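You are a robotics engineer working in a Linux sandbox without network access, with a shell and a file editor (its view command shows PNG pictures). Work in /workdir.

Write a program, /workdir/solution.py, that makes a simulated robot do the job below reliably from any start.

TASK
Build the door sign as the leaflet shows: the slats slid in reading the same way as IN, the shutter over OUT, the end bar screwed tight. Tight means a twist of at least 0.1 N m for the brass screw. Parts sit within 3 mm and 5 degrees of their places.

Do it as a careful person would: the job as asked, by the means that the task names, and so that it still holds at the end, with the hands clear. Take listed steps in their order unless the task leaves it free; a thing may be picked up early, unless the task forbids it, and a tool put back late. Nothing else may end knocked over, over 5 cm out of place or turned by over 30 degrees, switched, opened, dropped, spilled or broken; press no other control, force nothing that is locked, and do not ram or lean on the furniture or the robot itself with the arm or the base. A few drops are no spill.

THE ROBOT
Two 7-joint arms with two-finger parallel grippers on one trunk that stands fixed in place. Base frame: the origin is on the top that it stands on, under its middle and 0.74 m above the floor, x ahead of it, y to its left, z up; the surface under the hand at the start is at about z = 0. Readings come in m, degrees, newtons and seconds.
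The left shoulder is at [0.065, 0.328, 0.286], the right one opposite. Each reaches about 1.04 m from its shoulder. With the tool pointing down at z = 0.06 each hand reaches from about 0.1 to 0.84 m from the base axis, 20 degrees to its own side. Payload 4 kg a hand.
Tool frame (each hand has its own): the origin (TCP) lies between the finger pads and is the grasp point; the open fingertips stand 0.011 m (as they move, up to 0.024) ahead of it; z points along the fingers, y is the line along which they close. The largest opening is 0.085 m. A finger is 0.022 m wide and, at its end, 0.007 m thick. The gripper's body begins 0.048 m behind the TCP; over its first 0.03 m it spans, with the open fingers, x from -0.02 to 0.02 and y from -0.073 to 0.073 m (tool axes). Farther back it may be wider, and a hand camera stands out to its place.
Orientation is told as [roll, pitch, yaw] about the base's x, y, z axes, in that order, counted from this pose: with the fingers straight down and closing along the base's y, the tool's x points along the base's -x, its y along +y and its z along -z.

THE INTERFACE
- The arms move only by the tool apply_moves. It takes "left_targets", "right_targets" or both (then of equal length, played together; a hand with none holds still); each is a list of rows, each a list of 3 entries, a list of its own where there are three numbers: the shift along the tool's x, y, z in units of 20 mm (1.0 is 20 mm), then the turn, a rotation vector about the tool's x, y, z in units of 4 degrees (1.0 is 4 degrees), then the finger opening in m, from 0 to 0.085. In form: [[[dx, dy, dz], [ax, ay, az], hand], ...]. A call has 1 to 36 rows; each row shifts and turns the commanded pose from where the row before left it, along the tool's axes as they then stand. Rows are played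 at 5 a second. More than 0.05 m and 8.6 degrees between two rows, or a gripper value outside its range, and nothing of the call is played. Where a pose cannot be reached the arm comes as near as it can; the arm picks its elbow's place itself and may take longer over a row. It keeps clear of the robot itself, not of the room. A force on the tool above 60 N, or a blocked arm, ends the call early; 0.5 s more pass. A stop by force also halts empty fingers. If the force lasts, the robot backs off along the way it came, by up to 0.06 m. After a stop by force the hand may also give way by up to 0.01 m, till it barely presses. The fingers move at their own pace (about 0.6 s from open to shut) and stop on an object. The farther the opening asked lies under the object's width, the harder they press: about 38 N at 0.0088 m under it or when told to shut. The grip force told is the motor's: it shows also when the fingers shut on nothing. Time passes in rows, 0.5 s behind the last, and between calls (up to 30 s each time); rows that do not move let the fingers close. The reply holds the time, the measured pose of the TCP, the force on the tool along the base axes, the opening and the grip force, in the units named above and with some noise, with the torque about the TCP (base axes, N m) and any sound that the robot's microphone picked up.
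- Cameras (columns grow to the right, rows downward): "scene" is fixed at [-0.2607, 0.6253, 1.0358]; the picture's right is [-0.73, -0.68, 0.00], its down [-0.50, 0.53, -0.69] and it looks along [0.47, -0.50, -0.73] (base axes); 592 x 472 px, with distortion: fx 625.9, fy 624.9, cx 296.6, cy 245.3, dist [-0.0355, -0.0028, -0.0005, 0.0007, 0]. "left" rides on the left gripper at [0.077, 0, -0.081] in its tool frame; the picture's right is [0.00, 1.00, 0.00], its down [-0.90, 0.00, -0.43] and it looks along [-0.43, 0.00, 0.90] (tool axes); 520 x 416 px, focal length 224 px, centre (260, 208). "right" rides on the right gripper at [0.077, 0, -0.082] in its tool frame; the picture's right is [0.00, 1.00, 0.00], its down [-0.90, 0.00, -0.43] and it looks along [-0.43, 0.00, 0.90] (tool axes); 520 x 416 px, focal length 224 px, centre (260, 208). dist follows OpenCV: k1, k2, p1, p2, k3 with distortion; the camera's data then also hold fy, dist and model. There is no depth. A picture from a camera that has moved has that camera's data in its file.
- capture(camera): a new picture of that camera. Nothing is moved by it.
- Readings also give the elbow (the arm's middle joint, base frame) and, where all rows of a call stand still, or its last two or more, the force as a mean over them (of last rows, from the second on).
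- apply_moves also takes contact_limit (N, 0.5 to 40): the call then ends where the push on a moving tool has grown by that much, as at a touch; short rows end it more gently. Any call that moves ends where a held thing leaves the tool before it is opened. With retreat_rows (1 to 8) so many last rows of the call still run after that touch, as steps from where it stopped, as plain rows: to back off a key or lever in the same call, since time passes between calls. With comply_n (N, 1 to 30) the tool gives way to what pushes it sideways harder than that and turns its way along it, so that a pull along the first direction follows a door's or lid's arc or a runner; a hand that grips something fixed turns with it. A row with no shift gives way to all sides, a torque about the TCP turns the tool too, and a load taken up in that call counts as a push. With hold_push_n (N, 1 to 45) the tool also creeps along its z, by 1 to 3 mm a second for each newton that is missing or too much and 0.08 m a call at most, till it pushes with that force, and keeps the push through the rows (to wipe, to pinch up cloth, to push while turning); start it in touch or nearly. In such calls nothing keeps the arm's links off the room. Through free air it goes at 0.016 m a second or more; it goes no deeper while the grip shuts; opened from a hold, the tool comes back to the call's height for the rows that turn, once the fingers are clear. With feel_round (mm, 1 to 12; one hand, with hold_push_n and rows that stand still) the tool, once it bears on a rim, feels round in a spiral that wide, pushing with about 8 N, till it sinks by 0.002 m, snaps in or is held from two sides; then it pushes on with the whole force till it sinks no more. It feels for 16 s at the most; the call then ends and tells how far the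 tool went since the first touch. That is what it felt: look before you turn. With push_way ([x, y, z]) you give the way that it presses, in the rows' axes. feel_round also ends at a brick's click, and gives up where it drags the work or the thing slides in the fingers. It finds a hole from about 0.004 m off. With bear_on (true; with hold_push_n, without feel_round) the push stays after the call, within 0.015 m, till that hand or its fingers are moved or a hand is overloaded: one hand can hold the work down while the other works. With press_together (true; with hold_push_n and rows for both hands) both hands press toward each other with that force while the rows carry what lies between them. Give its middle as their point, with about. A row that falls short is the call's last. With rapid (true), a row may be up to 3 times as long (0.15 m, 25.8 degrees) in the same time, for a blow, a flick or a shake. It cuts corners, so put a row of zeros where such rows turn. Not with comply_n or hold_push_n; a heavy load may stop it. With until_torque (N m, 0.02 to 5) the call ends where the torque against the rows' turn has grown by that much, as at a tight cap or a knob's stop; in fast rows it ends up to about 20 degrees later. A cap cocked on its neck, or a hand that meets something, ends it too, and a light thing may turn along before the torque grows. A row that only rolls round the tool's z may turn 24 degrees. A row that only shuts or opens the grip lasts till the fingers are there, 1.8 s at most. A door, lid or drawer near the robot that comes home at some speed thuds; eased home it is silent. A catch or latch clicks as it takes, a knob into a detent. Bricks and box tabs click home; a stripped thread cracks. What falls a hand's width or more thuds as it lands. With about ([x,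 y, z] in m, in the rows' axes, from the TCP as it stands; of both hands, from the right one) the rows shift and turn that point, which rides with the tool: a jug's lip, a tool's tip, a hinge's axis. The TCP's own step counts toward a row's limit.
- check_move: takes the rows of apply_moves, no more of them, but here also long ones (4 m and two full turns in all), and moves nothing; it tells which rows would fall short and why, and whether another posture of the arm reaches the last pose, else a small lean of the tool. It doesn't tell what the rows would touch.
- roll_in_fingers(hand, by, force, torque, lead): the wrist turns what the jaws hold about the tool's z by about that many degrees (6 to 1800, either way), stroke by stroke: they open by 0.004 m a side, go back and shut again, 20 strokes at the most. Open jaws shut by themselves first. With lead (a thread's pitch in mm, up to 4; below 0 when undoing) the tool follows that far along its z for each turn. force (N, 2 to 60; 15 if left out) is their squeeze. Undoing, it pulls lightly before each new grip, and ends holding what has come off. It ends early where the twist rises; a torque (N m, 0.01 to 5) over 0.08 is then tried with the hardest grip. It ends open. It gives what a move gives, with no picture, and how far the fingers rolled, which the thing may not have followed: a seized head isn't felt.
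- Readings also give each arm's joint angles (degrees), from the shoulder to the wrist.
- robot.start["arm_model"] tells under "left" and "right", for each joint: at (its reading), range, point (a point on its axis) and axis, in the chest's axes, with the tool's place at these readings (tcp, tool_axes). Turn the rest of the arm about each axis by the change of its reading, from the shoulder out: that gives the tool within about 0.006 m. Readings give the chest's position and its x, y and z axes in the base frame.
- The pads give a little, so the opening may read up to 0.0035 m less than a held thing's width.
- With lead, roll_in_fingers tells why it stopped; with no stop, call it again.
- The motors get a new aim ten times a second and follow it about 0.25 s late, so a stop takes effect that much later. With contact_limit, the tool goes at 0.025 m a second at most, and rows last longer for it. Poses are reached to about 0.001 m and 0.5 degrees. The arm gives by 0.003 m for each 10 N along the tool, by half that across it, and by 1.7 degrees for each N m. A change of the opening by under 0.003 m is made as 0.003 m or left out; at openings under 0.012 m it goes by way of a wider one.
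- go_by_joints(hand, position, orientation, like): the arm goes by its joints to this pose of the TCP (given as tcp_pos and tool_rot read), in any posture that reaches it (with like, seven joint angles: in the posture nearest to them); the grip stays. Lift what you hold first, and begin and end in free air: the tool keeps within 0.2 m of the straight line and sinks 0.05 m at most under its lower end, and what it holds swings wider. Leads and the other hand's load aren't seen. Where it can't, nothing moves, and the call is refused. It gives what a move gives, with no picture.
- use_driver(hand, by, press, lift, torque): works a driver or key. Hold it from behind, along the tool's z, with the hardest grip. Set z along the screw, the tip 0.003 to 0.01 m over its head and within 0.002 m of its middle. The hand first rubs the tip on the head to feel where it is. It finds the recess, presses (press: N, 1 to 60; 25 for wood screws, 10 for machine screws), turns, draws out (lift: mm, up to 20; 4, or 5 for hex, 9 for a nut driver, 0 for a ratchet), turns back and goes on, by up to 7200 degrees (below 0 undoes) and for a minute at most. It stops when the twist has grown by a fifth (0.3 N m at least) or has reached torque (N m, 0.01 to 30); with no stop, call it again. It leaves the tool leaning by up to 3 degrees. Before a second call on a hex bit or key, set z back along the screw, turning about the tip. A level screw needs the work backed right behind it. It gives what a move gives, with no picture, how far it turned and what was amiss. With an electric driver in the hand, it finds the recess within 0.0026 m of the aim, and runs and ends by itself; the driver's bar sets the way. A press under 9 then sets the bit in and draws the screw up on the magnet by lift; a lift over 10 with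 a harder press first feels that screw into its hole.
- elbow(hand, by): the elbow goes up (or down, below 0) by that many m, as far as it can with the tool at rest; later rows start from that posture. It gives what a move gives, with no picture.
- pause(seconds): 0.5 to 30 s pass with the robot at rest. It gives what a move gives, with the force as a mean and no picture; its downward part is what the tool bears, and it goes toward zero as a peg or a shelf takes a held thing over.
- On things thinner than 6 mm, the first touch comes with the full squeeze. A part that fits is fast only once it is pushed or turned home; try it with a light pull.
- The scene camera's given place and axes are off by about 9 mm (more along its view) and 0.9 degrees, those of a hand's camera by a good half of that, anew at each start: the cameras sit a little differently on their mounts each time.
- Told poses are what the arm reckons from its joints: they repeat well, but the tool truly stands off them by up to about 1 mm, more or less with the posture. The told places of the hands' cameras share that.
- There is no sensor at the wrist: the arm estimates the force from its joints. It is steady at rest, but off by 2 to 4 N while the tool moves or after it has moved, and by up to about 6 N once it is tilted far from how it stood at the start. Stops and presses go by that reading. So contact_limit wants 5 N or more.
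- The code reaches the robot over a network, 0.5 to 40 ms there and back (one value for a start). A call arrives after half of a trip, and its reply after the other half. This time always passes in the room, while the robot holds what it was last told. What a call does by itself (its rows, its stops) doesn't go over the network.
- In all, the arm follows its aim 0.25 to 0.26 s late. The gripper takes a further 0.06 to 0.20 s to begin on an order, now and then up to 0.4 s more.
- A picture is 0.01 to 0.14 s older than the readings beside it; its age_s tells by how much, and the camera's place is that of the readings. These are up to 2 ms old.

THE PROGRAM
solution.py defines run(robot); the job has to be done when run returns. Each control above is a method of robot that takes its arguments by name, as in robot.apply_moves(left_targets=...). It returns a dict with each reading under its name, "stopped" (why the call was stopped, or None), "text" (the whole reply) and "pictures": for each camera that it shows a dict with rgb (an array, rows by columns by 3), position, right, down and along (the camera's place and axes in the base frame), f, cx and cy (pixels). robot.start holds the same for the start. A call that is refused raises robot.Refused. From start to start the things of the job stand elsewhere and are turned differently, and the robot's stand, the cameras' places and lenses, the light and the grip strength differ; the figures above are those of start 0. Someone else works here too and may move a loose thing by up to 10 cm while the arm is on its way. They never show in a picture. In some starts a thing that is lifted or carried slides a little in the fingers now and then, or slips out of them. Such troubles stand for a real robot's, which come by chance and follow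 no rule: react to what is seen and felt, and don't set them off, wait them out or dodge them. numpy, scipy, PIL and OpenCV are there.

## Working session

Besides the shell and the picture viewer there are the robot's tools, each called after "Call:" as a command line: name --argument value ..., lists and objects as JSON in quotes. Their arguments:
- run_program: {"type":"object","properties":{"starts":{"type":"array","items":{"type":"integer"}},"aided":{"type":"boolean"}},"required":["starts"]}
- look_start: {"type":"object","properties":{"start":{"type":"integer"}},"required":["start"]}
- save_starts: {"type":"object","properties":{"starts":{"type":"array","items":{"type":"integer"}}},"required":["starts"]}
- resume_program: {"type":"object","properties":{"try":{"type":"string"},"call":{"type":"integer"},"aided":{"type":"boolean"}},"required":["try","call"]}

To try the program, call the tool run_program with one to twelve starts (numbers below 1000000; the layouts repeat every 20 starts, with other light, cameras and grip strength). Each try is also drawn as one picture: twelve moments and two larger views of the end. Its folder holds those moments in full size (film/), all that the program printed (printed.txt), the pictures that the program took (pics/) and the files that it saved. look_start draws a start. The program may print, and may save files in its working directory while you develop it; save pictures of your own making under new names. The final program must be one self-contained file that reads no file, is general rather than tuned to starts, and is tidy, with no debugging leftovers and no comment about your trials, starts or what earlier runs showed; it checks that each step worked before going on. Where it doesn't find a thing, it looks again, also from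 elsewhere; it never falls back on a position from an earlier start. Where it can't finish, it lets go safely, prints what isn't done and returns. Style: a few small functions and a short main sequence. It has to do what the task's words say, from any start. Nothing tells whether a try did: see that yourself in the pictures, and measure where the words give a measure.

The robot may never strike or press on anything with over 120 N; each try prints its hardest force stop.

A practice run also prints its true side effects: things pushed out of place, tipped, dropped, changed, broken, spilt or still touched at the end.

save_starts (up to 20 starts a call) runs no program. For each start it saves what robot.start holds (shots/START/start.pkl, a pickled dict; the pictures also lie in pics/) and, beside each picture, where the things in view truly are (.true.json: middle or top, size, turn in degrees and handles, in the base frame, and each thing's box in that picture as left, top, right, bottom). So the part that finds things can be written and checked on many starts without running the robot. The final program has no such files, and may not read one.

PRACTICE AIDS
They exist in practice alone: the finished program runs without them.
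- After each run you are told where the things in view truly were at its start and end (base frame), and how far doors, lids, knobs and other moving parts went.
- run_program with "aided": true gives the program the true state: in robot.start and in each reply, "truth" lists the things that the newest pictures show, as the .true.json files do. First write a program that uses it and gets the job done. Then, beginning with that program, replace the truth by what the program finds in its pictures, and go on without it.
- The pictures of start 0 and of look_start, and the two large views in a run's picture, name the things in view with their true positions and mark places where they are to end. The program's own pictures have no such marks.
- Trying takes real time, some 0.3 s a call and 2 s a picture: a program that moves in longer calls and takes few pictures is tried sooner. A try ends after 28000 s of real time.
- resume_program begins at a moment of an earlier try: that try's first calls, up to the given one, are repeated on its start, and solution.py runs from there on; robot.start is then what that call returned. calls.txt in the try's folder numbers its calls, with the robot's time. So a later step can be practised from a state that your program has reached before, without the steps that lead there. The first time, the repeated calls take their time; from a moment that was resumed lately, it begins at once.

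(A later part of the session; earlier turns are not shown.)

```bash
cd /workdir; cat dev/p3_bench.py dev/p4_hands.py
```

```text
# Balls (x, y, z, radius) in the tool's frame that stand for the camera, the knuckles, the body and the wrist.
HAND_SHAPE = np.array([(0.077, 0.03, -0.085, 0.025), (0.077, -0.03, -0.085, 0.025), (0, 0.025, -0.02, 0.016), (0, -0.025, -0.02, 0.016),
                       (0, 0.04, -0.055, 0.025), (0, -0.04, -0.055, 0.025), (0, 0, -0.11, 0.045), (0, 0, -0.2, 0.045), (0, 0, -0.31, 0.06)])
LANE = np.array([(x, y, 0) for x in np.arange(0.125, 0.24, 0.018) for y in np.arange(-0.02, 0.06, 0.018)])


class Bench:
    """Where the bench is free, and where something low or tall stands on it."""

    STEP = 0.004

    def __init__(self, views, things, arms):
        self.things, self.pillars = things, np.array([arm.base for arm in arms])
        self.corner, ticks = things[0].pose[:2, 3] - 0.7, np.arange(0, 1.4, self.STEP)
        taken, odd = (chart(views, colour, frame(*self.corner, 0.008), ticks, ticks) < 0.65 for colour in ("bench", "plain"))
        taken, odd = taken.astype(np.uint8), odd.astype(np.uint8)
        for thing in things:
            for layer in (taken, odd) if thing.pose is not None else ():
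                fill(layer, self.cells(moved(thing.pose, thing.box(0.012))), 0)
        tall = cv2.morphologyEx(odd, cv2.MORPH_OPEN, cv2.getStructuringElement(cv2.MORPH_ELLIPSE, (17, 17)))
        _, labels, stats, _ = cv2.connectedComponentsWithStats(taken | tall)
        taken = (taken | tall) * (stats[labels, cv2.CC_STAT_AREA] > 16)
        self.low, self.tall = ((cv2.distanceTransform(1 - layer, cv2.DIST_L2, 5) - cv2.distanceTransform(layer, cv2.DIST_L2, 5)) * self.STEP
                               for layer in (taken, tall))

    def cells(self, points):
        return (points[..., :2] - self.corner) / self.STEP

    def room(self, points, *ignored):
        """How far rows of points are from anything on the bench."""
        gaps = [thing.distance(points) for thing in self.things if thing.pose is not None and not thing.fitted and thing not in ignored]
        return np.min(gaps + [sample(self.low, self.cells(points))], 0)

    def headroom(self, points):
        """How far rows of points are from tall things, which mostly lean away, and from the robot's pillars."""
        pillars = np.linalg.norm(points[..., None, :2] - self.pillars, axis=-1).min(-1) - 0.05
        post = np.linalg.norm(points[..., :2], axis=-1) - np.interp(points[..., 2], (0.07, 0.13), (0.05, 0.03))
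        return np.min([sample(self.tall, self.cells(points)) + 0.3 * points[..., 2], pillars, post], 0)

    def effort(self, arm, tool, thing):
        """How awkward it is to hold the thing with the tool at this pose: below 1 it is easy."""
        strain = arm.strain(tool, frame(z=0.06) @ tool)
        if np.isinf(strain):
            return strain
        tips = [(x, side * (thing.width / 2 + 0.009), 0.016, 0.005) for x in (-0.006, 0.006) for side in (1, -1)]
        balls = np.vstack([HAND_SHAPE, tips])
        points = moved(tool, balls[None, :, :3])
        low = np.where(points[..., 2] - balls[:, 3] < 0.02, self.room(points, thing), 1)
        gap = (np.minimum(self.headroom(points), low) - balls[:, 3]).min()
        return strain + 100 * max(0.0, 0.008 - gap) + 500 * max(0.0, -gap)

    def route(self, arm, goal):
        """The bow of a sweep that keeps off tall things and takes a load over few others; also whether those are high."""
        start, end, board, bar, options = arm.polar(arm.aim), arm.polar(goal), self.things[0], self.things[4], []
        shallow = [thing for thing in self.things if thing.pose is not None and thing.high[2] < 0.017 and not thing.raised]
        for out, aside, early in product((0, -0.05, 0.05, -0.1, 0.1, -0.16, 0.16), (0, -8, 8, -16, 16, -28, 28), (0, -0.25, 0.25)):
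            bow = np.array([out, aside, 0, early * (end - start)[3], 0])
            poses = arm.sweep(goal, 0.04, bow)
            radii = np.linalg.norm(poses[:, :2, 3] - arm.base, axis=1)
            tight = np.maximum(0.015 + HAND_SHAPE[:, 3] - self.headroom(moved(poses, HAND_SHAPE[:, :3])), 0).max(1)
            cost, high = 100 * tight.sum() + 1000 * (radii.min() < min(0.25, start[0], end[0]) - 0.001 or radii.max() > 0.73), False
            if arm.load:
                rim = moved(poses @ arm.held, arm.load.rim())
                tracks = (board.distance(rim) < 0.008) & (moved(np.linalg.inv(board.pose), rim)[..., 0] < (0.083 if bar.fitted else 0.064))
                high = (tracks | (self.room(rim, arm.load, board, *shallow) < 0.005)).any()
                over = tracks.any(1).sum() * 2 + (self.room(rim, arm.load, board) < 0.008).any(1).sum() + (board.distance(rim) < 0).any(1).sum()
                cost += 2 * over + 5 * high + 500 * np.maximum(0.01 - self.headroom(rim), 0).max(1).sum()
            if cost == 0 and not options:
                return bow, high
            options.append((cost + len(poses) + 10 * abs(out) + abs(aside) / 20 + abs(early), bow, high))
        return min(options, key=lambda option: option[0])[1:]

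    def spots(self, thing):
        """Poses in front of the robot where the thing could lie with room round it, nearest first."""
        board, ticks = self.things[0], np.arange(-0.39, 0.4, 0.03)
        poses = np.array([frame(*board.pose[:2, 3] + (x, y), 0, yaw) for x in ticks for y in ticks for yaw in range(0, 360, 30)])
        room = self.room(moved(poses, thing.rim()), thing).min(1)
        lane = np.linalg.norm(poses[:, None, :2, 3] - moved(board.pose, LANE)[:, :2], axis=-1).min(1) * (1 if thing.top > 0.012 else np.inf)
        rank = np.linalg.norm(poses[:, :2, 3] - thing.pose[:2, 3], axis=1) - 5 * np.minimum(room, 0.05) - 3 * np.minimum(lane, 0.08)
        return [poses[i] for i in np.argsort(rank) if room[i] > 0.02 and poses[i, 0, 3] > 0.12]

    def board_moves(self, arms):
        """Shifts and turns of the board, the best first, after which slats can be slid in and an arm reaches everything."""
        board, ticks = self.things[0], np.arange(-0.24, 0.25, 0.02)
        moves = np.array([(x, y, 0, turn) for x in ticks for y in ticks for turn in range(-180, 180, 15)])
        cost = np.hypot(np.linalg.norm(moves[:, :2], axis=1), moves[:, 3] / 600)
        cost += 0.05 * (cost > 0.001)
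        allowed = np.minimum(self.room(moved(board.pose, board.rim()[None]), board), 0.012)
        for share in np.linspace(0.1, 1, 10):
            poses = board.pose @ np.array([frame(*move * share) for move in moves])
            cost += 20 * np.maximum(allowed - self.room(moved(poses, board.rim()), board), 0).max(1)
        flat = [thing for thing in self.things if thing.high[2] < 0.013]
        cost += 100 * np.maximum(0.01 - self.room(moved(poses, LANE), board, *flat).min(1), 0)
        work = moved(poses, [(x, y, 0.1) for x, y in ((-0.01, -TRACK), (HOLE, 0), (0.15, TRACK), (0.21, 0), (0.21, TRACK))])
        cost += 20 * np.maximum(0.1 - self.headroom(work).min(1), 0)
        reach = []
        for arm in arms:
            out = work[..., :2] - arm.base
            radii = np.linalg.norm(out, axis=-1)
            facing_base = (out * poses[:, None, :2, 0]).sum(-1) / radii
            reach.append(20 * np.maximum(abs(radii - 0.475) - 0.213, 0).max(1) + np.maximum(facing_base[:, 2:] - 0.8, 0).max(1))
        cost += np.min(reach, 0)
        return moves[np.argsort(cost)], np.sort(cost)


class Hands:
    """Finding, picking up, carrying and putting down the things of the job."""

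    SURVEY = 0.33

    def __init__(self, robot):
        self.robot, self.things = robot, things()
        self.board = self.things[0]
        self.arms = [Arm(robot, "left"), Arm(robot, "right")]
        self.bench = None

    def look(self, arm):
        return View(arm, self.robot.capture(camera=arm.side)["pictures"][arm.side])

    def reach(self, arm, goal, opening=0.085):
        """Takes the empty hand to the goal, the other arm out of the way."""
        for other in self.arms:
            if other is not arm:
                other.park()
        arm.unpark(goal)
        arm.rise(0.1 if arm.adrift else min(goal[2, 3], 0.1))
        arm.anchor()
        arm.opening = opening
        return arm.travel(goal, self.bench.route(arm, goal)[0]) if self.bench else arm.travel(goal)

    def easiest(self, poses, thing=None):
        """The arm and the tool pose that are least awkward, and how awkward they are."""
        options = [(arm, pose, self.bench.effort(arm, pose, thing or self.board)) for arm in self.arms for pose in poses]
        return min(options, key=lambda option: option[2] + 1.2 * option[0].parked)

    def plausible(self, thing, pose, level):
        """Whether a thing can be there: away from the leaflet's drawings and, if raised, resting on something."""
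        rim = moved(pose, thing.rim()[None])
        if self.bench is None or thing is self.board:
            return True
        return self.bench.headroom(rim).min() > 0 and (not level or (pose[2, 3] > 0.003 and self.bench.room(rim, thing).min() < 0.005))

    def locate(self, views, thing, centre, radius, least=0.3, fallen=False):
        """Updates the thing's pose from the pictures; tells whether it was there. A fallen one may rest in any way."""
        others = [other for other in self.things if other is not thing and other.pose is not None]
        fits = [(least, None, thing.posture)]
        for posture, level in product(thing.postures, (0.0, FACE)) if fallen else [(thing.posture, 0.0)]:
            thing.assume(posture)
            taken = [moved(other.pose, other.solids[1] if level and other is self.board else other.box(0.004))
                     for other in others if not (level and thing.text)]
            for score, rough in search(views, thing, centre, radius, level, taken)[:3]:
                for turned in (rough, rough @ frame(0.022, yaw=180)) if thing.top < 0.005 else (rough,):
                    if score > least and self.plausible(thing, turned, 0.0):
                        pose, share = fit(views, thing, turned, level > 0)
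                        fits.append((score * share * self.plausible(thing, pose, level), pose, posture))
        _, pose, posture = max(fits, key=lambda option: option[0])
        thing.assume(posture)
        if pose is not None:
            turn = 0 if thing.pose is None else wrap(heading(thing.pose) - heading(pose))
            thing.pose = pose @ frame(yaw=round(turn / thing.symmetry) * thing.symmetry)
        return pose is not None

    def confirm(self, view, thing):
        """Refines the thing's pose where it still lies about as expected."""
        pose, share = fit([view], thing, thing.pose)
        if share > thing.least:
            thing.pose = pose
        return share > thing.least

    def look_round(self, arm, radius, azimuth, height):
        views = []
        for twist in (0, 60, 120):
            pose = arm.at(radius, azimuth, height, twist * arm.sign)
            if self.bench is None or self.bench.effort(arm, pose, self.board) < 2 and self.reach(arm, pose):
                arm.travel(pose)
                views.append(self.look(arm))
        return views

    def survey(self):
        """Finds the board and the parts, and maps the bench."""
        for arm in self.arms:
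            arm.untangle()
        views = [view for arm in self.arms for view in self.look_round(arm, *arm.polar(arm.aim)[:2], self.SURVEY)]
        spare = [(arm, azimuth * arm.sign) for azimuth in (-55, -10) for arm in self.arms]
        while not self.locate(views, self.board, np.array([0.3, 0.0]), 0.85, 0.15):
            if not spare:
                raise Unfinished("the board is not to be found")
            arm, azimuth = spare.pop(0)
            self.reach(arm, arm.at(0.3, azimuth, self.SURVEY, 0))
            views += self.look_round(arm, 0.3, azimuth, self.SURVEY)
        self.bench = Bench(views, self.things, self.arms)
        for arm in self.arms:
            arm.park()
        self.arms = [arm for arm in self.arms if arm.polar(self.board.pose)[0] < 0.85]
        views = [view for view in views if view.arm in self.arms] + [view for arm in self.arms for view in self.calibrate(arm)]
        for thing in self.things[1:]:
            if not self.locate(views, thing, self.board.pose[:2, 3], 0.55, 0.1):
                self.find(thing)
        self.bench = Bench(views, self.things, self.arms)

    def calibrate(self, arm):
        """Learns how the camera sits on the hand from views of the board."""
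        for _ in range(3):
            radius, azimuth = arm.polar(self.board.pose)[:2]
            radius, views = np.clip(radius, 0.28, 0.64), []
            for aside, height, twist in ((0.13, 0.22, 0), (0.03, 0.1, 120), (0, 0.08, 0), (-0.03, 0.1, -120), (-0.13, 0.22, 0)):
                poses = [arm.at(radius, azimuth + np.degrees(aside / radius) * arm.sign, height, t) for t in range(-120, 121, 20)]
                self.reach(arm, min(poses, key=lambda pose: self.bench.effort(arm, pose, self.board) + abs(arm.polar(pose)[3] - twist) / 100))
                views.append(self.look(arm))
            guesses = [self.board.pose for view in views if self.locate([view], self.board, self.board.pose[:2, 3], 0.15, 0.05)]
            if len(guesses) == len(views):
                pose, share = refine(views, self.board, guesses[2], guesses=guesses)
                if share > 0.65:
                    self.board.pose = pose
                    return views
                arm.mount = np.zeros(6)
        raise Unfinished("the " + arm.side + " camera does not agree with the board")

    def find(self, thing):
        """Searches the bench from several places, beginning where the thing was last."""
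        last = (self.board if thing.pose is None else thing).pose[:2, 3]
        spots = sorted((last + (x, y) for x in np.arange(-0.4, 0.5, 0.1) for y in np.arange(-0.4, 0.5, 0.1)), key=lambda s: np.linalg.norm(s - last))
        seen = []
        for spot in spots:
            if any(np.linalg.norm(spot - other) < 0.03 + 0.5 * np.linalg.norm(spot - last) for other in seen):
                continue
            arm, pose, effort = self.easiest([frame(*spot, 0.2, yaw) @ pointing() for yaw in range(0, 360, 45)], thing)
            views = self.look_round(arm, *arm.polar(pose)[:3]) if effort < 2 else []
            if views:
                seen.append(spot)
                if thing is not self.board:
                    self.follow(views)
                if self.locate(views, thing, spot, 0.25, 0.22, thing is not self.board):
                    return
        raise Unfinished("the " + thing.name + " is not to be found")

    def pick(self, arm, thing, grip):
        """Takes hold of the thing; False if it has moved or was missed, with its pose brought up to date."""
        expected = thing.pose
        if self.reach(arm, frame(z=0.085) @ expected @ grip, 0.06):
            view = self.look(arm)
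            if (thing.raised or self.locate([view], thing, expected[:2, 3], 0.13)) and self.confirm(view, thing):
                if np.linalg.norm((thing.pose - expected)[:2, 3]) > 0.015 or thing.pose[:2, 0] @ expected[:2, 0] < 0.9:
                    return False
                if self.close_on(arm, thing, grip):
                    return True
        arm.rise(0.1)
        self.find(thing)
        return False

    def close_on(self, arm, thing, grip):
        arm.opening = thing.width + 0.014
        arm.slide(frame(z=0.028) @ thing.pose @ grip)
        if not (self.confirm(self.look(arm), thing) and (arm.slide(thing.pose @ grip, 0.005, contact_limit=8) or thing.raised)):
            return False
        if arm.stopped:
            arm.slide(frame(z=0.001) @ arm.aim)
        arm.grip(0.0)
        if abs(arm.width - thing.width + 0.0005) > (0.008 if thing.raised else 0.0025):
            arm.grip(thing.width + 0.014)
            return False
        arm.reference, thing.pose = self.look(arm), arm.squared(thing.pose, grip)
        self.confirm(arm.reference, thing)
        arm.load, arm.held = thing, np.linalg.inv(arm.pose) @ arm.squared(thing.pose, grip)
        return True

    def carry(self, arm, goal):
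        """Takes the load gently over the goal, the tool upright; False if it was dropped on the way."""
        radius, azimuth, height, twist, _ = arm.polar(arm.tool_for(goal))
        over = arm.at(np.clip(radius, 0.25, 0.71), azimuth, height, twist)
        bow, high = self.bench.route(arm, over)
        height = max(0.038 if high else 0.026, 0.01 + arm.load.raised * moved(arm.load.pose, arm.load.corners)[:, 2].max())
        if arm.slide(arm.lifted(arm.aim, height), 0.008):
            arm.play([arm.lifted(pose, height) for pose in [*arm.sweep(over, 0.025, bow), over]])
        return not self.dropped(arm)

    def dropped(self, arm):
        thing = arm.load
        if arm.width > thing.width - 0.003 and "left the tool" not in str(arm.stopped):
            return False
        thing.pose = frame(*arm.pose[:2, 3], 0, heading(thing.pose))
        arm.rise(0.1)
        arm.load = None
        self.find(thing)
        return True

    def steady(self, arm, view):
        """Whether the load sits in the fingers as it did when it was gripped."""
        if arm.load.name == "screw":
            return abs(screw_length(view) - screw_length(arm.reference)) < 0.0011
        shifted = [abs(shift) > 0.9 for shift, match in creep(arm.reference, view, arm.load, arm.held) if match > 0.8]
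        return sum(shifted) < min(2, len(shifted))

    def lower(self, arm, spot):
        """Sets the load down at the spot that it hangs over."""
        if arm.slide(frame(z=0.022) @ arm.tool_for(spot), 0.02):
            arm.slide(frame(z=0.0003) @ arm.tool_for(spot), 0.005, contact_limit=6)
        if not self.dropped(arm):
            arm.load.pose = spot
            arm.release()
            arm.rise(0.1)

    def put_aside(self, arm):
        grip = np.linalg.inv(arm.held)
        spot = min(self.bench.spots(arm.load)[:300], key=lambda spot: max(self.bench.effort(arm, spot @ grip, arm.load), 0.5))
        if self.carry(arm, spot):
            self.lower(arm, spot)

    def plan(self, thing, pose, goals):
        """The least awkward way to take the thing from the pose to one of the goals: effort, arm, grip, goal."""
        options = []
        for arm in self.arms:
            takes, puts = ([(self.bench.effort(arm, base @ tool, thing), arm.polar(base @ tool)[3], tool) for tool in tools]
                           for base, tools in ((pose, thing.grips), (self.board.pose, goals)))
            options += [(take[0] + put[0] + abs(take[1] - put[1]) / 1000 + 0.2 * arm.parked, arm, take[2], put[2]) for take in takes for put in puts]
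        return min(options, key=lambda option: option[0])

    def detour(self, thing, goals):
        """The least awkward way to lay the thing where it can be taken to a goal with ease: effort, arm, grip, spot."""
        takes = [(self.bench.effort(arm, thing.pose @ grip, thing) + 0.2 * arm.parked + 5 * abs(grip[0, 3]), arm, grip)
                 for arm in self.arms for grip in thing.spare_grips]
        best = (np.inf, None, None, None)
        for spot in self.bench.spots(thing)[:800]:
            onward = self.plan(thing, spot, goals)[0]
            for take, arm, grip in takes:
                if take + onward < best[0] - 0.3:
                    effort = take + onward + self.bench.effort(arm, spot @ grip, thing)
                    best = (effort, arm, grip, spot) if effort < best[0] - 0.3 else best
            if best[0] < 0.7 + min(take[0] for take in takes):
                break
        return best

    def fetch(self, thing, goals, hole_level=None):
        """Brings the thing near one of the tool's goals, given in the board's frame; returns the arm and the thing's place."""
        for _ in range(16):
            effort, arm, grip, goal = self.plan(thing, thing.pose, goals)
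            effort = np.inf if thing.raised else effort
            detour = self.detour(thing, goals) if effort > 2 else (np.inf,)
            if min(effort, detour[0]) > 6:
                break
            if detour[0] + 1 < effort:
                _, arm, grip, spot = detour
                if self.pick(arm, thing, grip) and self.carry(arm, spot):
                    self.lower(arm, spot)
            elif self.pick(arm, thing, grip) and self.carry(arm, self.board.pose @ frame(0.02) @ goal @ arm.held):
                view = self.look(arm)
                there = self.confirm(view, self.board)
                if there and self.steady(arm, view):
                    middle = hole(view, self.board.pose @ frame(HOLE, 0, hole_level)) if hole_level else None
                    self.board.pose = self.board.pose @ frame(*() if middle is None else middle)
                    return arm, goal @ np.linalg.inv(grip)
                if not there:
                    self.locate([view], self.board, self.board.pose[:2, 3], 0.13, 0.15)
                self.put_aside(arm)
                if not there:
                    self.inspect(HOLE, 0)
                    self.clear_lane()
        raise Unfinished("the " + thing.name + " could not be brought to the board")

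    def inspect(self, x, y):
        """Looks straight down on a point of the board and brings the board's pose up to date."""
        for _ in range(3):
            before = self.board.pose
            arm, pose, _ = self.easiest([before @ frame(x, y, 0.125, yaw) @ frame(-0.077) @ pointing() for yaw in (180, 135, 225, 90, 270, 45, 315, 0)])
            self.reach(arm, pose)
            view = self.look(arm)
            if not self.follow([view]):
                self.find(self.board)
            if np.linalg.norm(moved(before, [x, y, 0]) - moved(self.board.pose, [x, y, 0])) < 0.02:
                return view
        raise Unfinished("the board keeps moving")

    def follow(self, views):
        """Follows the board where it has been pushed along or turned a little."""
        starts = [frame(shift) for shift in (0, -0.008, -0.016, -0.024, -0.032)] + [frame(HOLE, yaw=turn) @ frame(-HOLE) for turn in (-6, -12, -18)]
        pose, share = max((refine(views, self.board, self.board.pose @ start) for start in starts), key=lambda fit: fit[1])
        if share > 0.55:
            self.board.pose = pose
        return share > 0.55

    def feel(self, highest):
        """The height of what lies at the board's hole, felt with the shut fingers."""
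        arm, pose, _ = self.easiest([self.board.pose @ frame(HOLE, 0, fingertip(0), yaw) @ pointing() for yaw in (90, -90)])
        self.reach(arm, frame(z=0.05) @ pose, 0.0)
        arm.slide(frame(z=highest + 0.003) @ pose, 0.015)
        arm.slide(frame(z=BAR_TOP - 0.004) @ pose, 0.002, contact_limit=6)
        height = arm.pose[2, 3] - fingertip(0)
        arm.rise(0.07)
        return height

    def clear_lane(self):
        """Drags the board by its inner rails where there is no room or reach to slide the slats in."""
        board = self.board
        for _ in range(0 if any(thing.fitted for thing in self.things) else 6):
            moves, costs = self.bench.board_moves(self.arms)
            if any(cost < costs[0] + 0.06 and abs(move).max() < 1e-6 for move, cost in zip(moves, costs)):
                return
            for move in moves[:100]:
                path = [board.pose @ frame(*move * share) for share in np.linspace(0, 1, int(max(np.hypot(*move[:2]) / 0.01, abs(move[3]) / 3)) + 2)]
                options = [(max(self.bench.effort(arm, pose @ grip, board) for pose in path) + 5 * abs(grip[0, 3]), arm, grip)
                           for arm in self.arms for grip in board.grips]
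                effort, arm, grip = min(options, key=lambda option: option[0])
                if effort < 2:
                    break
            else:
                return
            if self.pick(arm, board, grip):
                arm.play([arm.tool_for(pose) for pose in path[1:] + path[-1:]])
                board.pose = frame(*(arm.pose @ arm.held)[:2, 3], 0, heading(arm.pose @ arm.held))
                arm.release()
                self.inspect(0, 0)
                if np.linalg.norm((board.pose - path[-1])[:2, 3]) < 0.008:
                    return

    def withdraw(self):
        """Lays down whatever is held and takes the arms clear of the work."""
        for arm in self.arms:
            try:
                if arm.load:
                    self.put_aside(arm)
                arm.park()
            except (Unfinished, self.robot.Refused) as reason:
                print(f"The {arm.side} arm stays where it is: {reason}.")
```

```bash
cd /workdir; cat dev/p5_job.py; cat dev/log.py; cat dev/lg.sh
```

```text
def nose_depth(board, slat, pose, track):
    """How far the slat's nose lies under the rails of the track; below 0 if it does not."""
    local = np.linalg.inv(board.pose) @ pose
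    x, y, z = min(moved(local, [[slat.low[0], 0, 0], [slat.high[0], 0, 0]]), key=lambda end: end[0])
    return MOUTH - x if abs(y - track) < 0.004 and abs(z - FACE) < 0.005 and abs(local[1, 0]) < 0.1 else -1.0


def start_in_track(hands, slat, track, lift):
    """Sets the slat's nose squarely under the rails and lets go, or else lays the slat aside again."""
    half, board = slat.high[0], hands.board
    depth = min(0.03, half / 2)
    arm, place = hands.fetch(slat, [frame(MOUTH + 0.006 + half, track, FACE + lift) @ slat.grips[0]])
    mouth = arm.tool_for(board.pose @ place)
    if arm.slide(frame(z=0.005) @ mouth, 0.01):
        arm.slide(mouth, 0.002)
    nose = [-half * place[0, 0], 0, 0]
    sag = moved(board.pose @ place, nose) - moved(arm.pose @ arm.held, nose)
    if arm.stopped or sag[2] < -0.0016:
        return hands.put_aside(arm)
    inward = 0.006 + depth
    for _ in range(3):
        arm.slide(frame(*sag) @ arm.tool_for(board.pose @ frame(-inward) @ place), 0.004)
        if hands.dropped(arm):
            return
        view, pose = hands.look(arm), arm.pose @ arm.held
        if not (hands.follow([view]) and hands.steady(arm, view) and nose_depth(board, slat, pose, track) > 0.009):
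            arm.slide(frame(z=-0.001) @ arm.aim)
            arm.slide(frame(*board.pose[:2, 0] * (depth + 0.015)) @ arm.aim, 0.004)
            if not hands.follow([hands.look(arm)]) or nose_depth(board, slat, arm.pose @ arm.held, track) < 0.003:
                hands.put_aside(arm)
                hands.inspect(HOLE, 0)
                return
            break
        if abs(pose[:2, 0] @ board.pose[:2, 1]) < 0.025:
            break
        inward = 0.008 + nose_depth(board, slat, pose, track)
    slat.pose = arm.pose @ arm.held
    arm.release()
    arm.rise(0.06)


def push_home(hands, slat, track, gap):
    """Pushes the slat with the shut fingers over the gap to the closed end, until the bare track begins where it should."""
    home, board = CLOSED_END + 2 * slat.high[0], hands.board
    for _ in range(3):
        arm, start, _ = hands.easiest([board.pose @ frame(home + gap + 0.019, track, FACE + 0.0035 + fingertip(0), yaw) @ pointing() for yaw in (180, 0)])
        hands.reach(arm, frame(z=0.03) @ start, 0.0)
        if arm.slide(start, 0.005, contact_limit=8):
            arm.slide(frame(*board.pose[:2, 0] * -(gap + 0.0105)) @ start, 0.007)
            arm.slide(frame(*board.pose[:2, 0] * 0.005) @ arm.aim)
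        view, xs = hands.inspect(home, track), np.arange(home - 0.008, home + 0.008, 0.0005)
        plane = board.pose @ frame(0, track, FACE + 0.007)
        bare = sum(chart([view], colour, plane, xs, np.arange(-0.007, 0.0071, 0.001)).mean(0) for colour in ("wood", "green"))
        if -0.003 < xs[(bare > 0.5).argmax()] - home < 0.0036:
            return
    raise Unfinished("the " + slat.name + " does not go home")


def slide_in(hands, slat, track):
    for lift in (0.0005, 0.0005, 0.001, 0.0, 0.001, 0.0005):
        start_in_track(hands, slat, track, lift)
        depth = nose_depth(hands.board, slat, slat.pose, track)
        if depth > 0.003:
            slat.fitted, slat.pose = True, None
            return push_home(hands, slat, track, MOUTH - depth - CLOSED_END)
    raise Unfinished("the " + slat.name + " does not enter its track")


def lift_out(hands, bar):
    """Takes a bar that is askew in its pocket by its end, one finger down in the shutter's track, and lays it aside."""
    hands.inspect(HOLE, 0)
    bar.pose = hands.board.pose @ frame(HOLE, 0, POCKET_FLOOR, 90)
    arm, pose, _ = hands.easiest([hands.board.pose @ frame(HOLE, -TRACK, FACE + 0.001 + fingertip(0.02), yaw) @ pointing() for yaw in (90, -90)])
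    hands.reach(arm, frame(z=0.04) @ pose, 0.04)
    if not arm.slide(pose, 0.004, contact_limit=8):
        arm.slide(frame(z=0.002) @ arm.aim)
    arm.grip(0.0)
    arm.load, arm.held = bar, np.linalg.inv(arm.pose) @ bar.pose
    hands.put_aside(arm)


def set_bar(hands, bar):
    for _ in range(5):
        arm, place = hands.fetch(bar, [frame(HOLE, 0, FACE - 0.0003, 90) @ grip for grip in bar.grips], POCKET_FLOOR)
        goal = arm.tool_for(hands.board.pose @ place)
        arm.slide(frame(z=0.014) @ goal, 0.01)
        error = (goal - frame(z=-0.014) @ arm.pose)[:3, 3]
        arm.slide(frame(*error[:2] * 0.7) @ goal, 0.002, contact_limit=6)
        if hands.dropped(arm):
            continue
        if np.linalg.norm((arm.pose - goal)[:2, 3]) > 0.0015 or arm.pose[2, 3] > goal[2, 3] + 0.003:
            hands.put_aside(arm)
            continue
        arm.release()
        if abs(hands.feel(0.04) - BAR_TOP) < 0.0015:
            bar.fitted, bar.pose = True, None
            return
        lift_out(hands, bar)
    raise Unfinished("the end bar is not in its pocket")


def stand_screw(hands, screw):
    """Drops the screw into the bar's hole, feeling for it before letting go."""
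    offsets = [(0, 0), (2, 0), (-2, 0), (0, 2), (0, -2), (2, 2), (-2, -2), (2, -2), (-2, 2), (4, 0), (-4, 0)]
    for _ in range(5):
        arm, place = hands.fetch(screw, [frame(HOLE, 0, BAR_TOP, yaw) @ SCREW_STANDING @ SCREW_GRIP for yaw in range(90, 271, 30)], BAR_TOP)
        rim = arm.tool_for(hands.board.pose @ place)
        arm.travel(frame(z=0.012) @ rim)
        for offset in offsets:
            aim = frame(*moved(frame(yaw=heading(rim)), [*offset, 0]) / 1000) @ rim
            arm.slide(frame(z=0.003) @ aim, 0.004)
            arm.slide(frame(z=-0.0085) @ aim, 0.002, contact_limit=6)
            entered = arm.pose[2, 3] < rim[2, 3] - 0.005
            if entered or arm.width < screw.width - 0.003:
                break
            arm.slide(frame(z=0.004) @ arm.aim)
        if entered or arm.width < screw.width - 0.003:
            arm.release()
            arm.rise(0.1)
            hands.inspect(HOLE, 0)
            if 0.029 < hands.feel(0.04) < 0.037:
                screw.fitted, screw.pose = True, None
                return
            screw.pose = hands.board.pose @ frame(HOLE)
            hands.find(screw)
        else:
            hands.put_aside(arm)
    raise Unfinished("the screw is not in its hole")


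def straddle(hands):
    """Sets the open fingers on the bar on both sides of the screw's head, clear of the slat's end; returns the arm."""
    for _ in range(3):
        arm, pose, _ = hands.easiest([hands.board.pose @ frame(HOLE + 0.006, 0, BAR_TOP + fingertip(0.02), yaw) @ pointing() for yaw in (0, 180)])
        hands.reach(arm, frame(z=0.03) @ pose, 0.02)
        if arm.slide(frame(z=0.004) @ pose, 0.005, contact_limit=8):
            arm.slide(frame(z=-0.003) @ pose, 0.001, contact_limit=5)
        if abs(arm.pose[2, 3] - pose[2, 3]) < 0.0015:
            return arm
        hands.inspect(HOLE, 0)
    raise Unfinished("the fingers do not get to the screw's head")


def roll_down(hands):
    """Rolls the screw between the fingertips, which pass just above the slats, until it resists or sinks out of their reach."""
    arm, stalls = straddle(hands), 0
    start = arm.at(*arm.polar(hands.board.pose @ frame(HOLE))[:2], arm.pose[2, 3] + 0.0021, 90)
    arm.slide(frame(z=0.004) @ arm.aim)
    for _ in range(20):
        arm.travel(frame(z=0.001) @ start)
        arm.slide(start)
        arm.note(hands.robot.roll_in_fingers(hand=arm.side, by=180, force=15, torque=0.08))
        arm.aim, arm.adrift = arm.pose, True
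        stalls += arm.reply["fingers rolled"] < 30
        if stalls == 2:
            break
    hands.inspect(HOLE, 0)


def twist(hands):
    """Turns the head in four short strokes with the hardest grip; tells in how many it withstood the test torque."""
    arm, axis, firm = straddle(hands), hands.board.pose @ frame(HOLE), 0

    def turned(pose, angles):
        return [axis @ frame(yaw=angle) @ np.linalg.inv(axis) @ pose for angle in angles]

    stroke = turned(arm.aim, range(14, -19, -4))
    for _ in range(4):
        arm.slide(frame(z=0.002) @ arm.aim)
        arm.slide(frame(z=0.002) @ stroke[0])
        arm.slide(stroke[0])
        arm.grip(0.0)
        arm.play(stroke[1:], until_torque=TEST_TORQUE)
        if "torque" in str(arm.stopped) and arm.width > 0.009:
            arm.play(turned(arm.aim, (-3, -6)))
            firm += 1
        arm.grip(0.018)
    hands.inspect(HOLE, 0)
    return firm


def tighten(hands):
    for _ in range(3):
        roll_down(hands)
        firm = [twist(hands) for _ in range(3)]
        while len(firm) < 9:
            firm.append(twist(hands))
            if sum(firm[-2:]) >= 6 and hands.feel(0.037) < 0.031:
                return
    raise Unfinished("the screw does not get tight")


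def run(robot):
    hands = Hands(robot)
    _, name, hours, shutter, bar, screw = hands.things
    steps = [("find the parts", hands.survey),
             ("make room at the board's mouth", hands.clear_lane),
             ("slide in the name slat", lambda: slide_in(hands, name, TRACK)),
             ("slide in the hours slat", lambda: slide_in(hands, hours, 0.0)),
             ("slide the shutter over OUT", lambda: slide_in(hands, shutter, -TRACK)),
             ("set the end bar", lambda: set_bar(hands, bar)),
             ("put in the screw", lambda: stand_screw(hands, screw)),
             ("tighten the screw", lambda: tighten(hands)),
             ("make sure that the shutter still covers OUT", lambda: push_home(hands, shutter, -TRACK, 0.012))]
    try:
        while steps:
            steps[0][1]()
            steps.pop(0)
    except (Unfinished, robot.Refused) as reason:
        print(f"Stopped: {reason}. Not done:", ", ".join(what for what, _ in steps))
    hands.withdraw()


import builtins, pickle, time, traceback
_L = open('log.txt', 'w'); _T = {}; _N = [0]; _D = [0]; _V = []; _H = []; _NOW = [0]
_NAMES = {'board': 'door sign board', 'screw': 'brass screw'}
def log(*a): builtins.print('%4d %4.0f' % (_N[0], _NOW[0]), ' ' * _D[0], *a, file=_L, flush=True)
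def _p(p): return '(%.1f,%.1f,%.1f,%.1f%s)' % (*p[:3, 3] * 1e3, heading(p), ' p%.0f' % np.degrees(np.arcsin(p[2, 0])) if abs(p[2, 0]) > .02 else '')
def _s(x):
    if isinstance(x, (Thing,)): return x.name
    if isinstance(x, Arm): return x.side[0].upper()
    if isinstance(x, View): return 'v%d' % x.n
    if isinstance(x, Hands): return ''
    if isinstance(x, np.ndarray): return _p(x) if x.shape == (4, 4) else str(np.round(x, 3).tolist())
    if isinstance(x, (float, np.floating)): return '%.4g' % x
    if isinstance(x, (list, tuple)): return '[' + ','.join(map(_s, x)) + ']' if len(x) < 5 else '[%d]' % len(x)
    return str(x)
def _true(th):
    t = _T.get(_NAMES.get(th.name, th.name))
    if t: return frame(*t['centre'], t['yaw'] + (90 if th.name == 'end bar' else 0))
def _err(th):
    T = _true(th)
    if T is None or th.pose is None: return '' if th.pose is None else _p(th.pose)
    d = np.linalg.inv(th.pose @ frame(.011 * (th.top < .005))) @ T
    return _p(th.pose) + ' true' + _p(d) + (' standing' if th.top > .02 else '') + ' tilt%s' % _T[_NAMES.get(th.name, th.name)].get('tilt')
def _wrap(owner, name, enter=True, extra=None):
    f = getattr(owner, name) if owner else globals()[name]
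    def g(*a, **k):
        head = name + ' ' + ' '.join(_s(x) for x in a)
        if enter: log(head)
        _D[0] += 1
        try: r = f(*a, **k)
        finally: _D[0] -= 1
        if r is not None or extra: log(name if enter else head, '->', _s(r), extra(*a) if extra else '')
        return r
    setattr(owner, name, g) if owner else globals().__setitem__(name, g)
def _inboard():
    B = _true(_H[0].board)
    return '' if B is None else ' '.join(th.name[:2] + _p(np.linalg.inv(frame(*B[:2, 3], 0, heading(B))) @ _true(th)) for th in _H[0].things[1:] if _true(th) is not None and np.linalg.norm((_true(th) - B)[:2, 3]) < .17)
def _heldtrue(h, arm, v):
    T = _true(arm.load); P = arm.pose @ arm.held
    return (_s([screw_length(v) * 1e3, screw_length(arm.reference) * 1e3]) if arm.load.name == 'screw' else '') + str(np.round(creep(arm.reference, v, arm.load, arm.held), 2).tolist()) + ('' if T is None else ' true' + _p(np.linalg.inv(P) @ T) + ' tilt %s' % _T[_NAMES.get(arm.load.name, arm.load.name)].get('tilt'))
for _n in ('survey', 'find', 'pick', 'carry', 'lower', 'put_aside', 'fetch', 'feel', 'clear_lane'): _wrap(Hands, _n)
_wrap(Hands, 'inspect', False, lambda *a: _inboard())
_wrap(Hands, 'calibrate', True, lambda h, a: _s(a.mount * 1e3) + _err(h.board))
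_wrap(Hands, 'locate', False, lambda h, v, th, *a: _err(th))
_wrap(Hands, 'confirm', False, lambda h, v, th: 's%.2f ' % _SH[-1] + _err(th))
_wrap(Hands, 'follow', False, lambda h, v: 's%.2f ' % max(_SH[-8:]) + _err(h.board))
_wrap(Hands, 'steady', False, _heldtrue)
_wrap(Hands, 'detour', False)
_route = Bench.route
def _route2(b, arm, goal):
    r = _route(b, arm, goal)
    if r[0].any() or r[1]: log('route', _s(r))
    return r
Bench.route = _route2
for _n in ('start_in_track', 'push_home', 'set_bar', 'lift_out', 'stand_screw', 'tighten', 'roll_down', 'twist'): _wrap(None, _n)
_hole = hole
def hole(v, p):
    r = _hole(v, p); log('hole', _s(v), None if r is None else _s(r * 1e3)); return r
_SH = []; _refine = refine
def refine(*a, **k):
    r = _refine(*a, **k); _SH.append(r[1]); return r
_look = Hands.look
def _look2(h, arm):
    v = _look(h, arm); v.n = _N[0]
    _V.append(dict(n=v.n, side=arm.side, pose=arm.pose, width=arm.width, mount=arm.mount, lever=arm.lever, held=arm.held, load=arm.load and arm.load.name, truth=dict(_T), poses={t.name: t.pose for t in h.things}))
    pickle.dump(_V, open('views.pkl', 'wb')); return v
Hands.look = _look2
_init = Hands.__init__
def _init2(h, robot): _init(h, robot); _H.append(h)
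Hands.__init__ = _init2
_play = Arm.play
def _play2(arm, poses, **k):
    n0 = _N[0]; r = _play(arm, poses, **k)
    if _N[0] - n0 > -(-len(poses) // 36) and r: log('settled', _s((arm.pose - arm.aim)[:3, 3] * 1e3))
    if not r and 'torque' in str(arm.stopped): log('firm', 'w%.1f' % (arm.width * 1e3), arm.reply[arm.side + '_gripper_force'], arm.reply[arm.side + '_moment'][2])
    elif not r and 'as much as was asked' in str(arm.stopped): log('touch', arm.side[0], _s(np.round((arm.pose - poses[-1])[:3, 3] * 1e3, 1)), 'tip %.1f' % ((arm.pose[2, 3] - fingertip(arm.width)) * 1e3), 'w%.1f' % (arm.width * 1e3))
    elif not r: log('!', arm.side[0], 'wanted', _p(poses[-1]), 'at', _p(arm.pose), 'w%.1f' % (arm.width * 1e3), arm.stopped, np.round(arm.reply[arm.side + '_joint angles']).astype(int).tolist() if not arm.stopped else '')
    return r
Arm.play = _play2
class _Robot:
    def __init__(self, robot): self.r, self.start, self.Refused = robot, robot.start, robot.Refused
    def __getattr__(self, name):
        def call(**k):
            r = getattr(self.r, name)(**k); _N[0] += 1; _NOW[0] = r.get('time', _NOW[0])
            for t in r.get('truth') or (): _T[t['name']] = t
            if name == 'roll_in_fingers': log('roll', r.get('fingers rolled'), 'xyz', r[k['hand'] + '_tcp_pos'], 'q7', r[k['hand'] + '_joint angles'][6], r['stopped'] or '', *[l for l in r['text'].split('\n') if 'sound' in l][:3])
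            return r
        return call
_run = run
def run(robot):
    for t in robot.start.get('truth') or (): _T[t['name']] = t
    try: _run(_Robot(robot))
    except Exception: log(traceback.format_exc()); raise
    log('END', _inboard())
#!/bin/bash
# lg.sh RUN from to : compact log
awk -v a=${2:-0} -v b=${3:-99999} '$1>=a && $1<=b' /workdir/runs/$1/log.txt | sed -E 's/; the commanded pose.*//; s/\((right|left) hand\)//; s/-0\.0([,)])/0\1/g; s/\.0([,)])/\1/g; s/the force on the tool changed by as much as was asked/TOUCH/; s/ +/ /g; s/^ //; s/ -> True/ OK/; s/ -> False/ NO/' | cut -c1-${W:-170}
```

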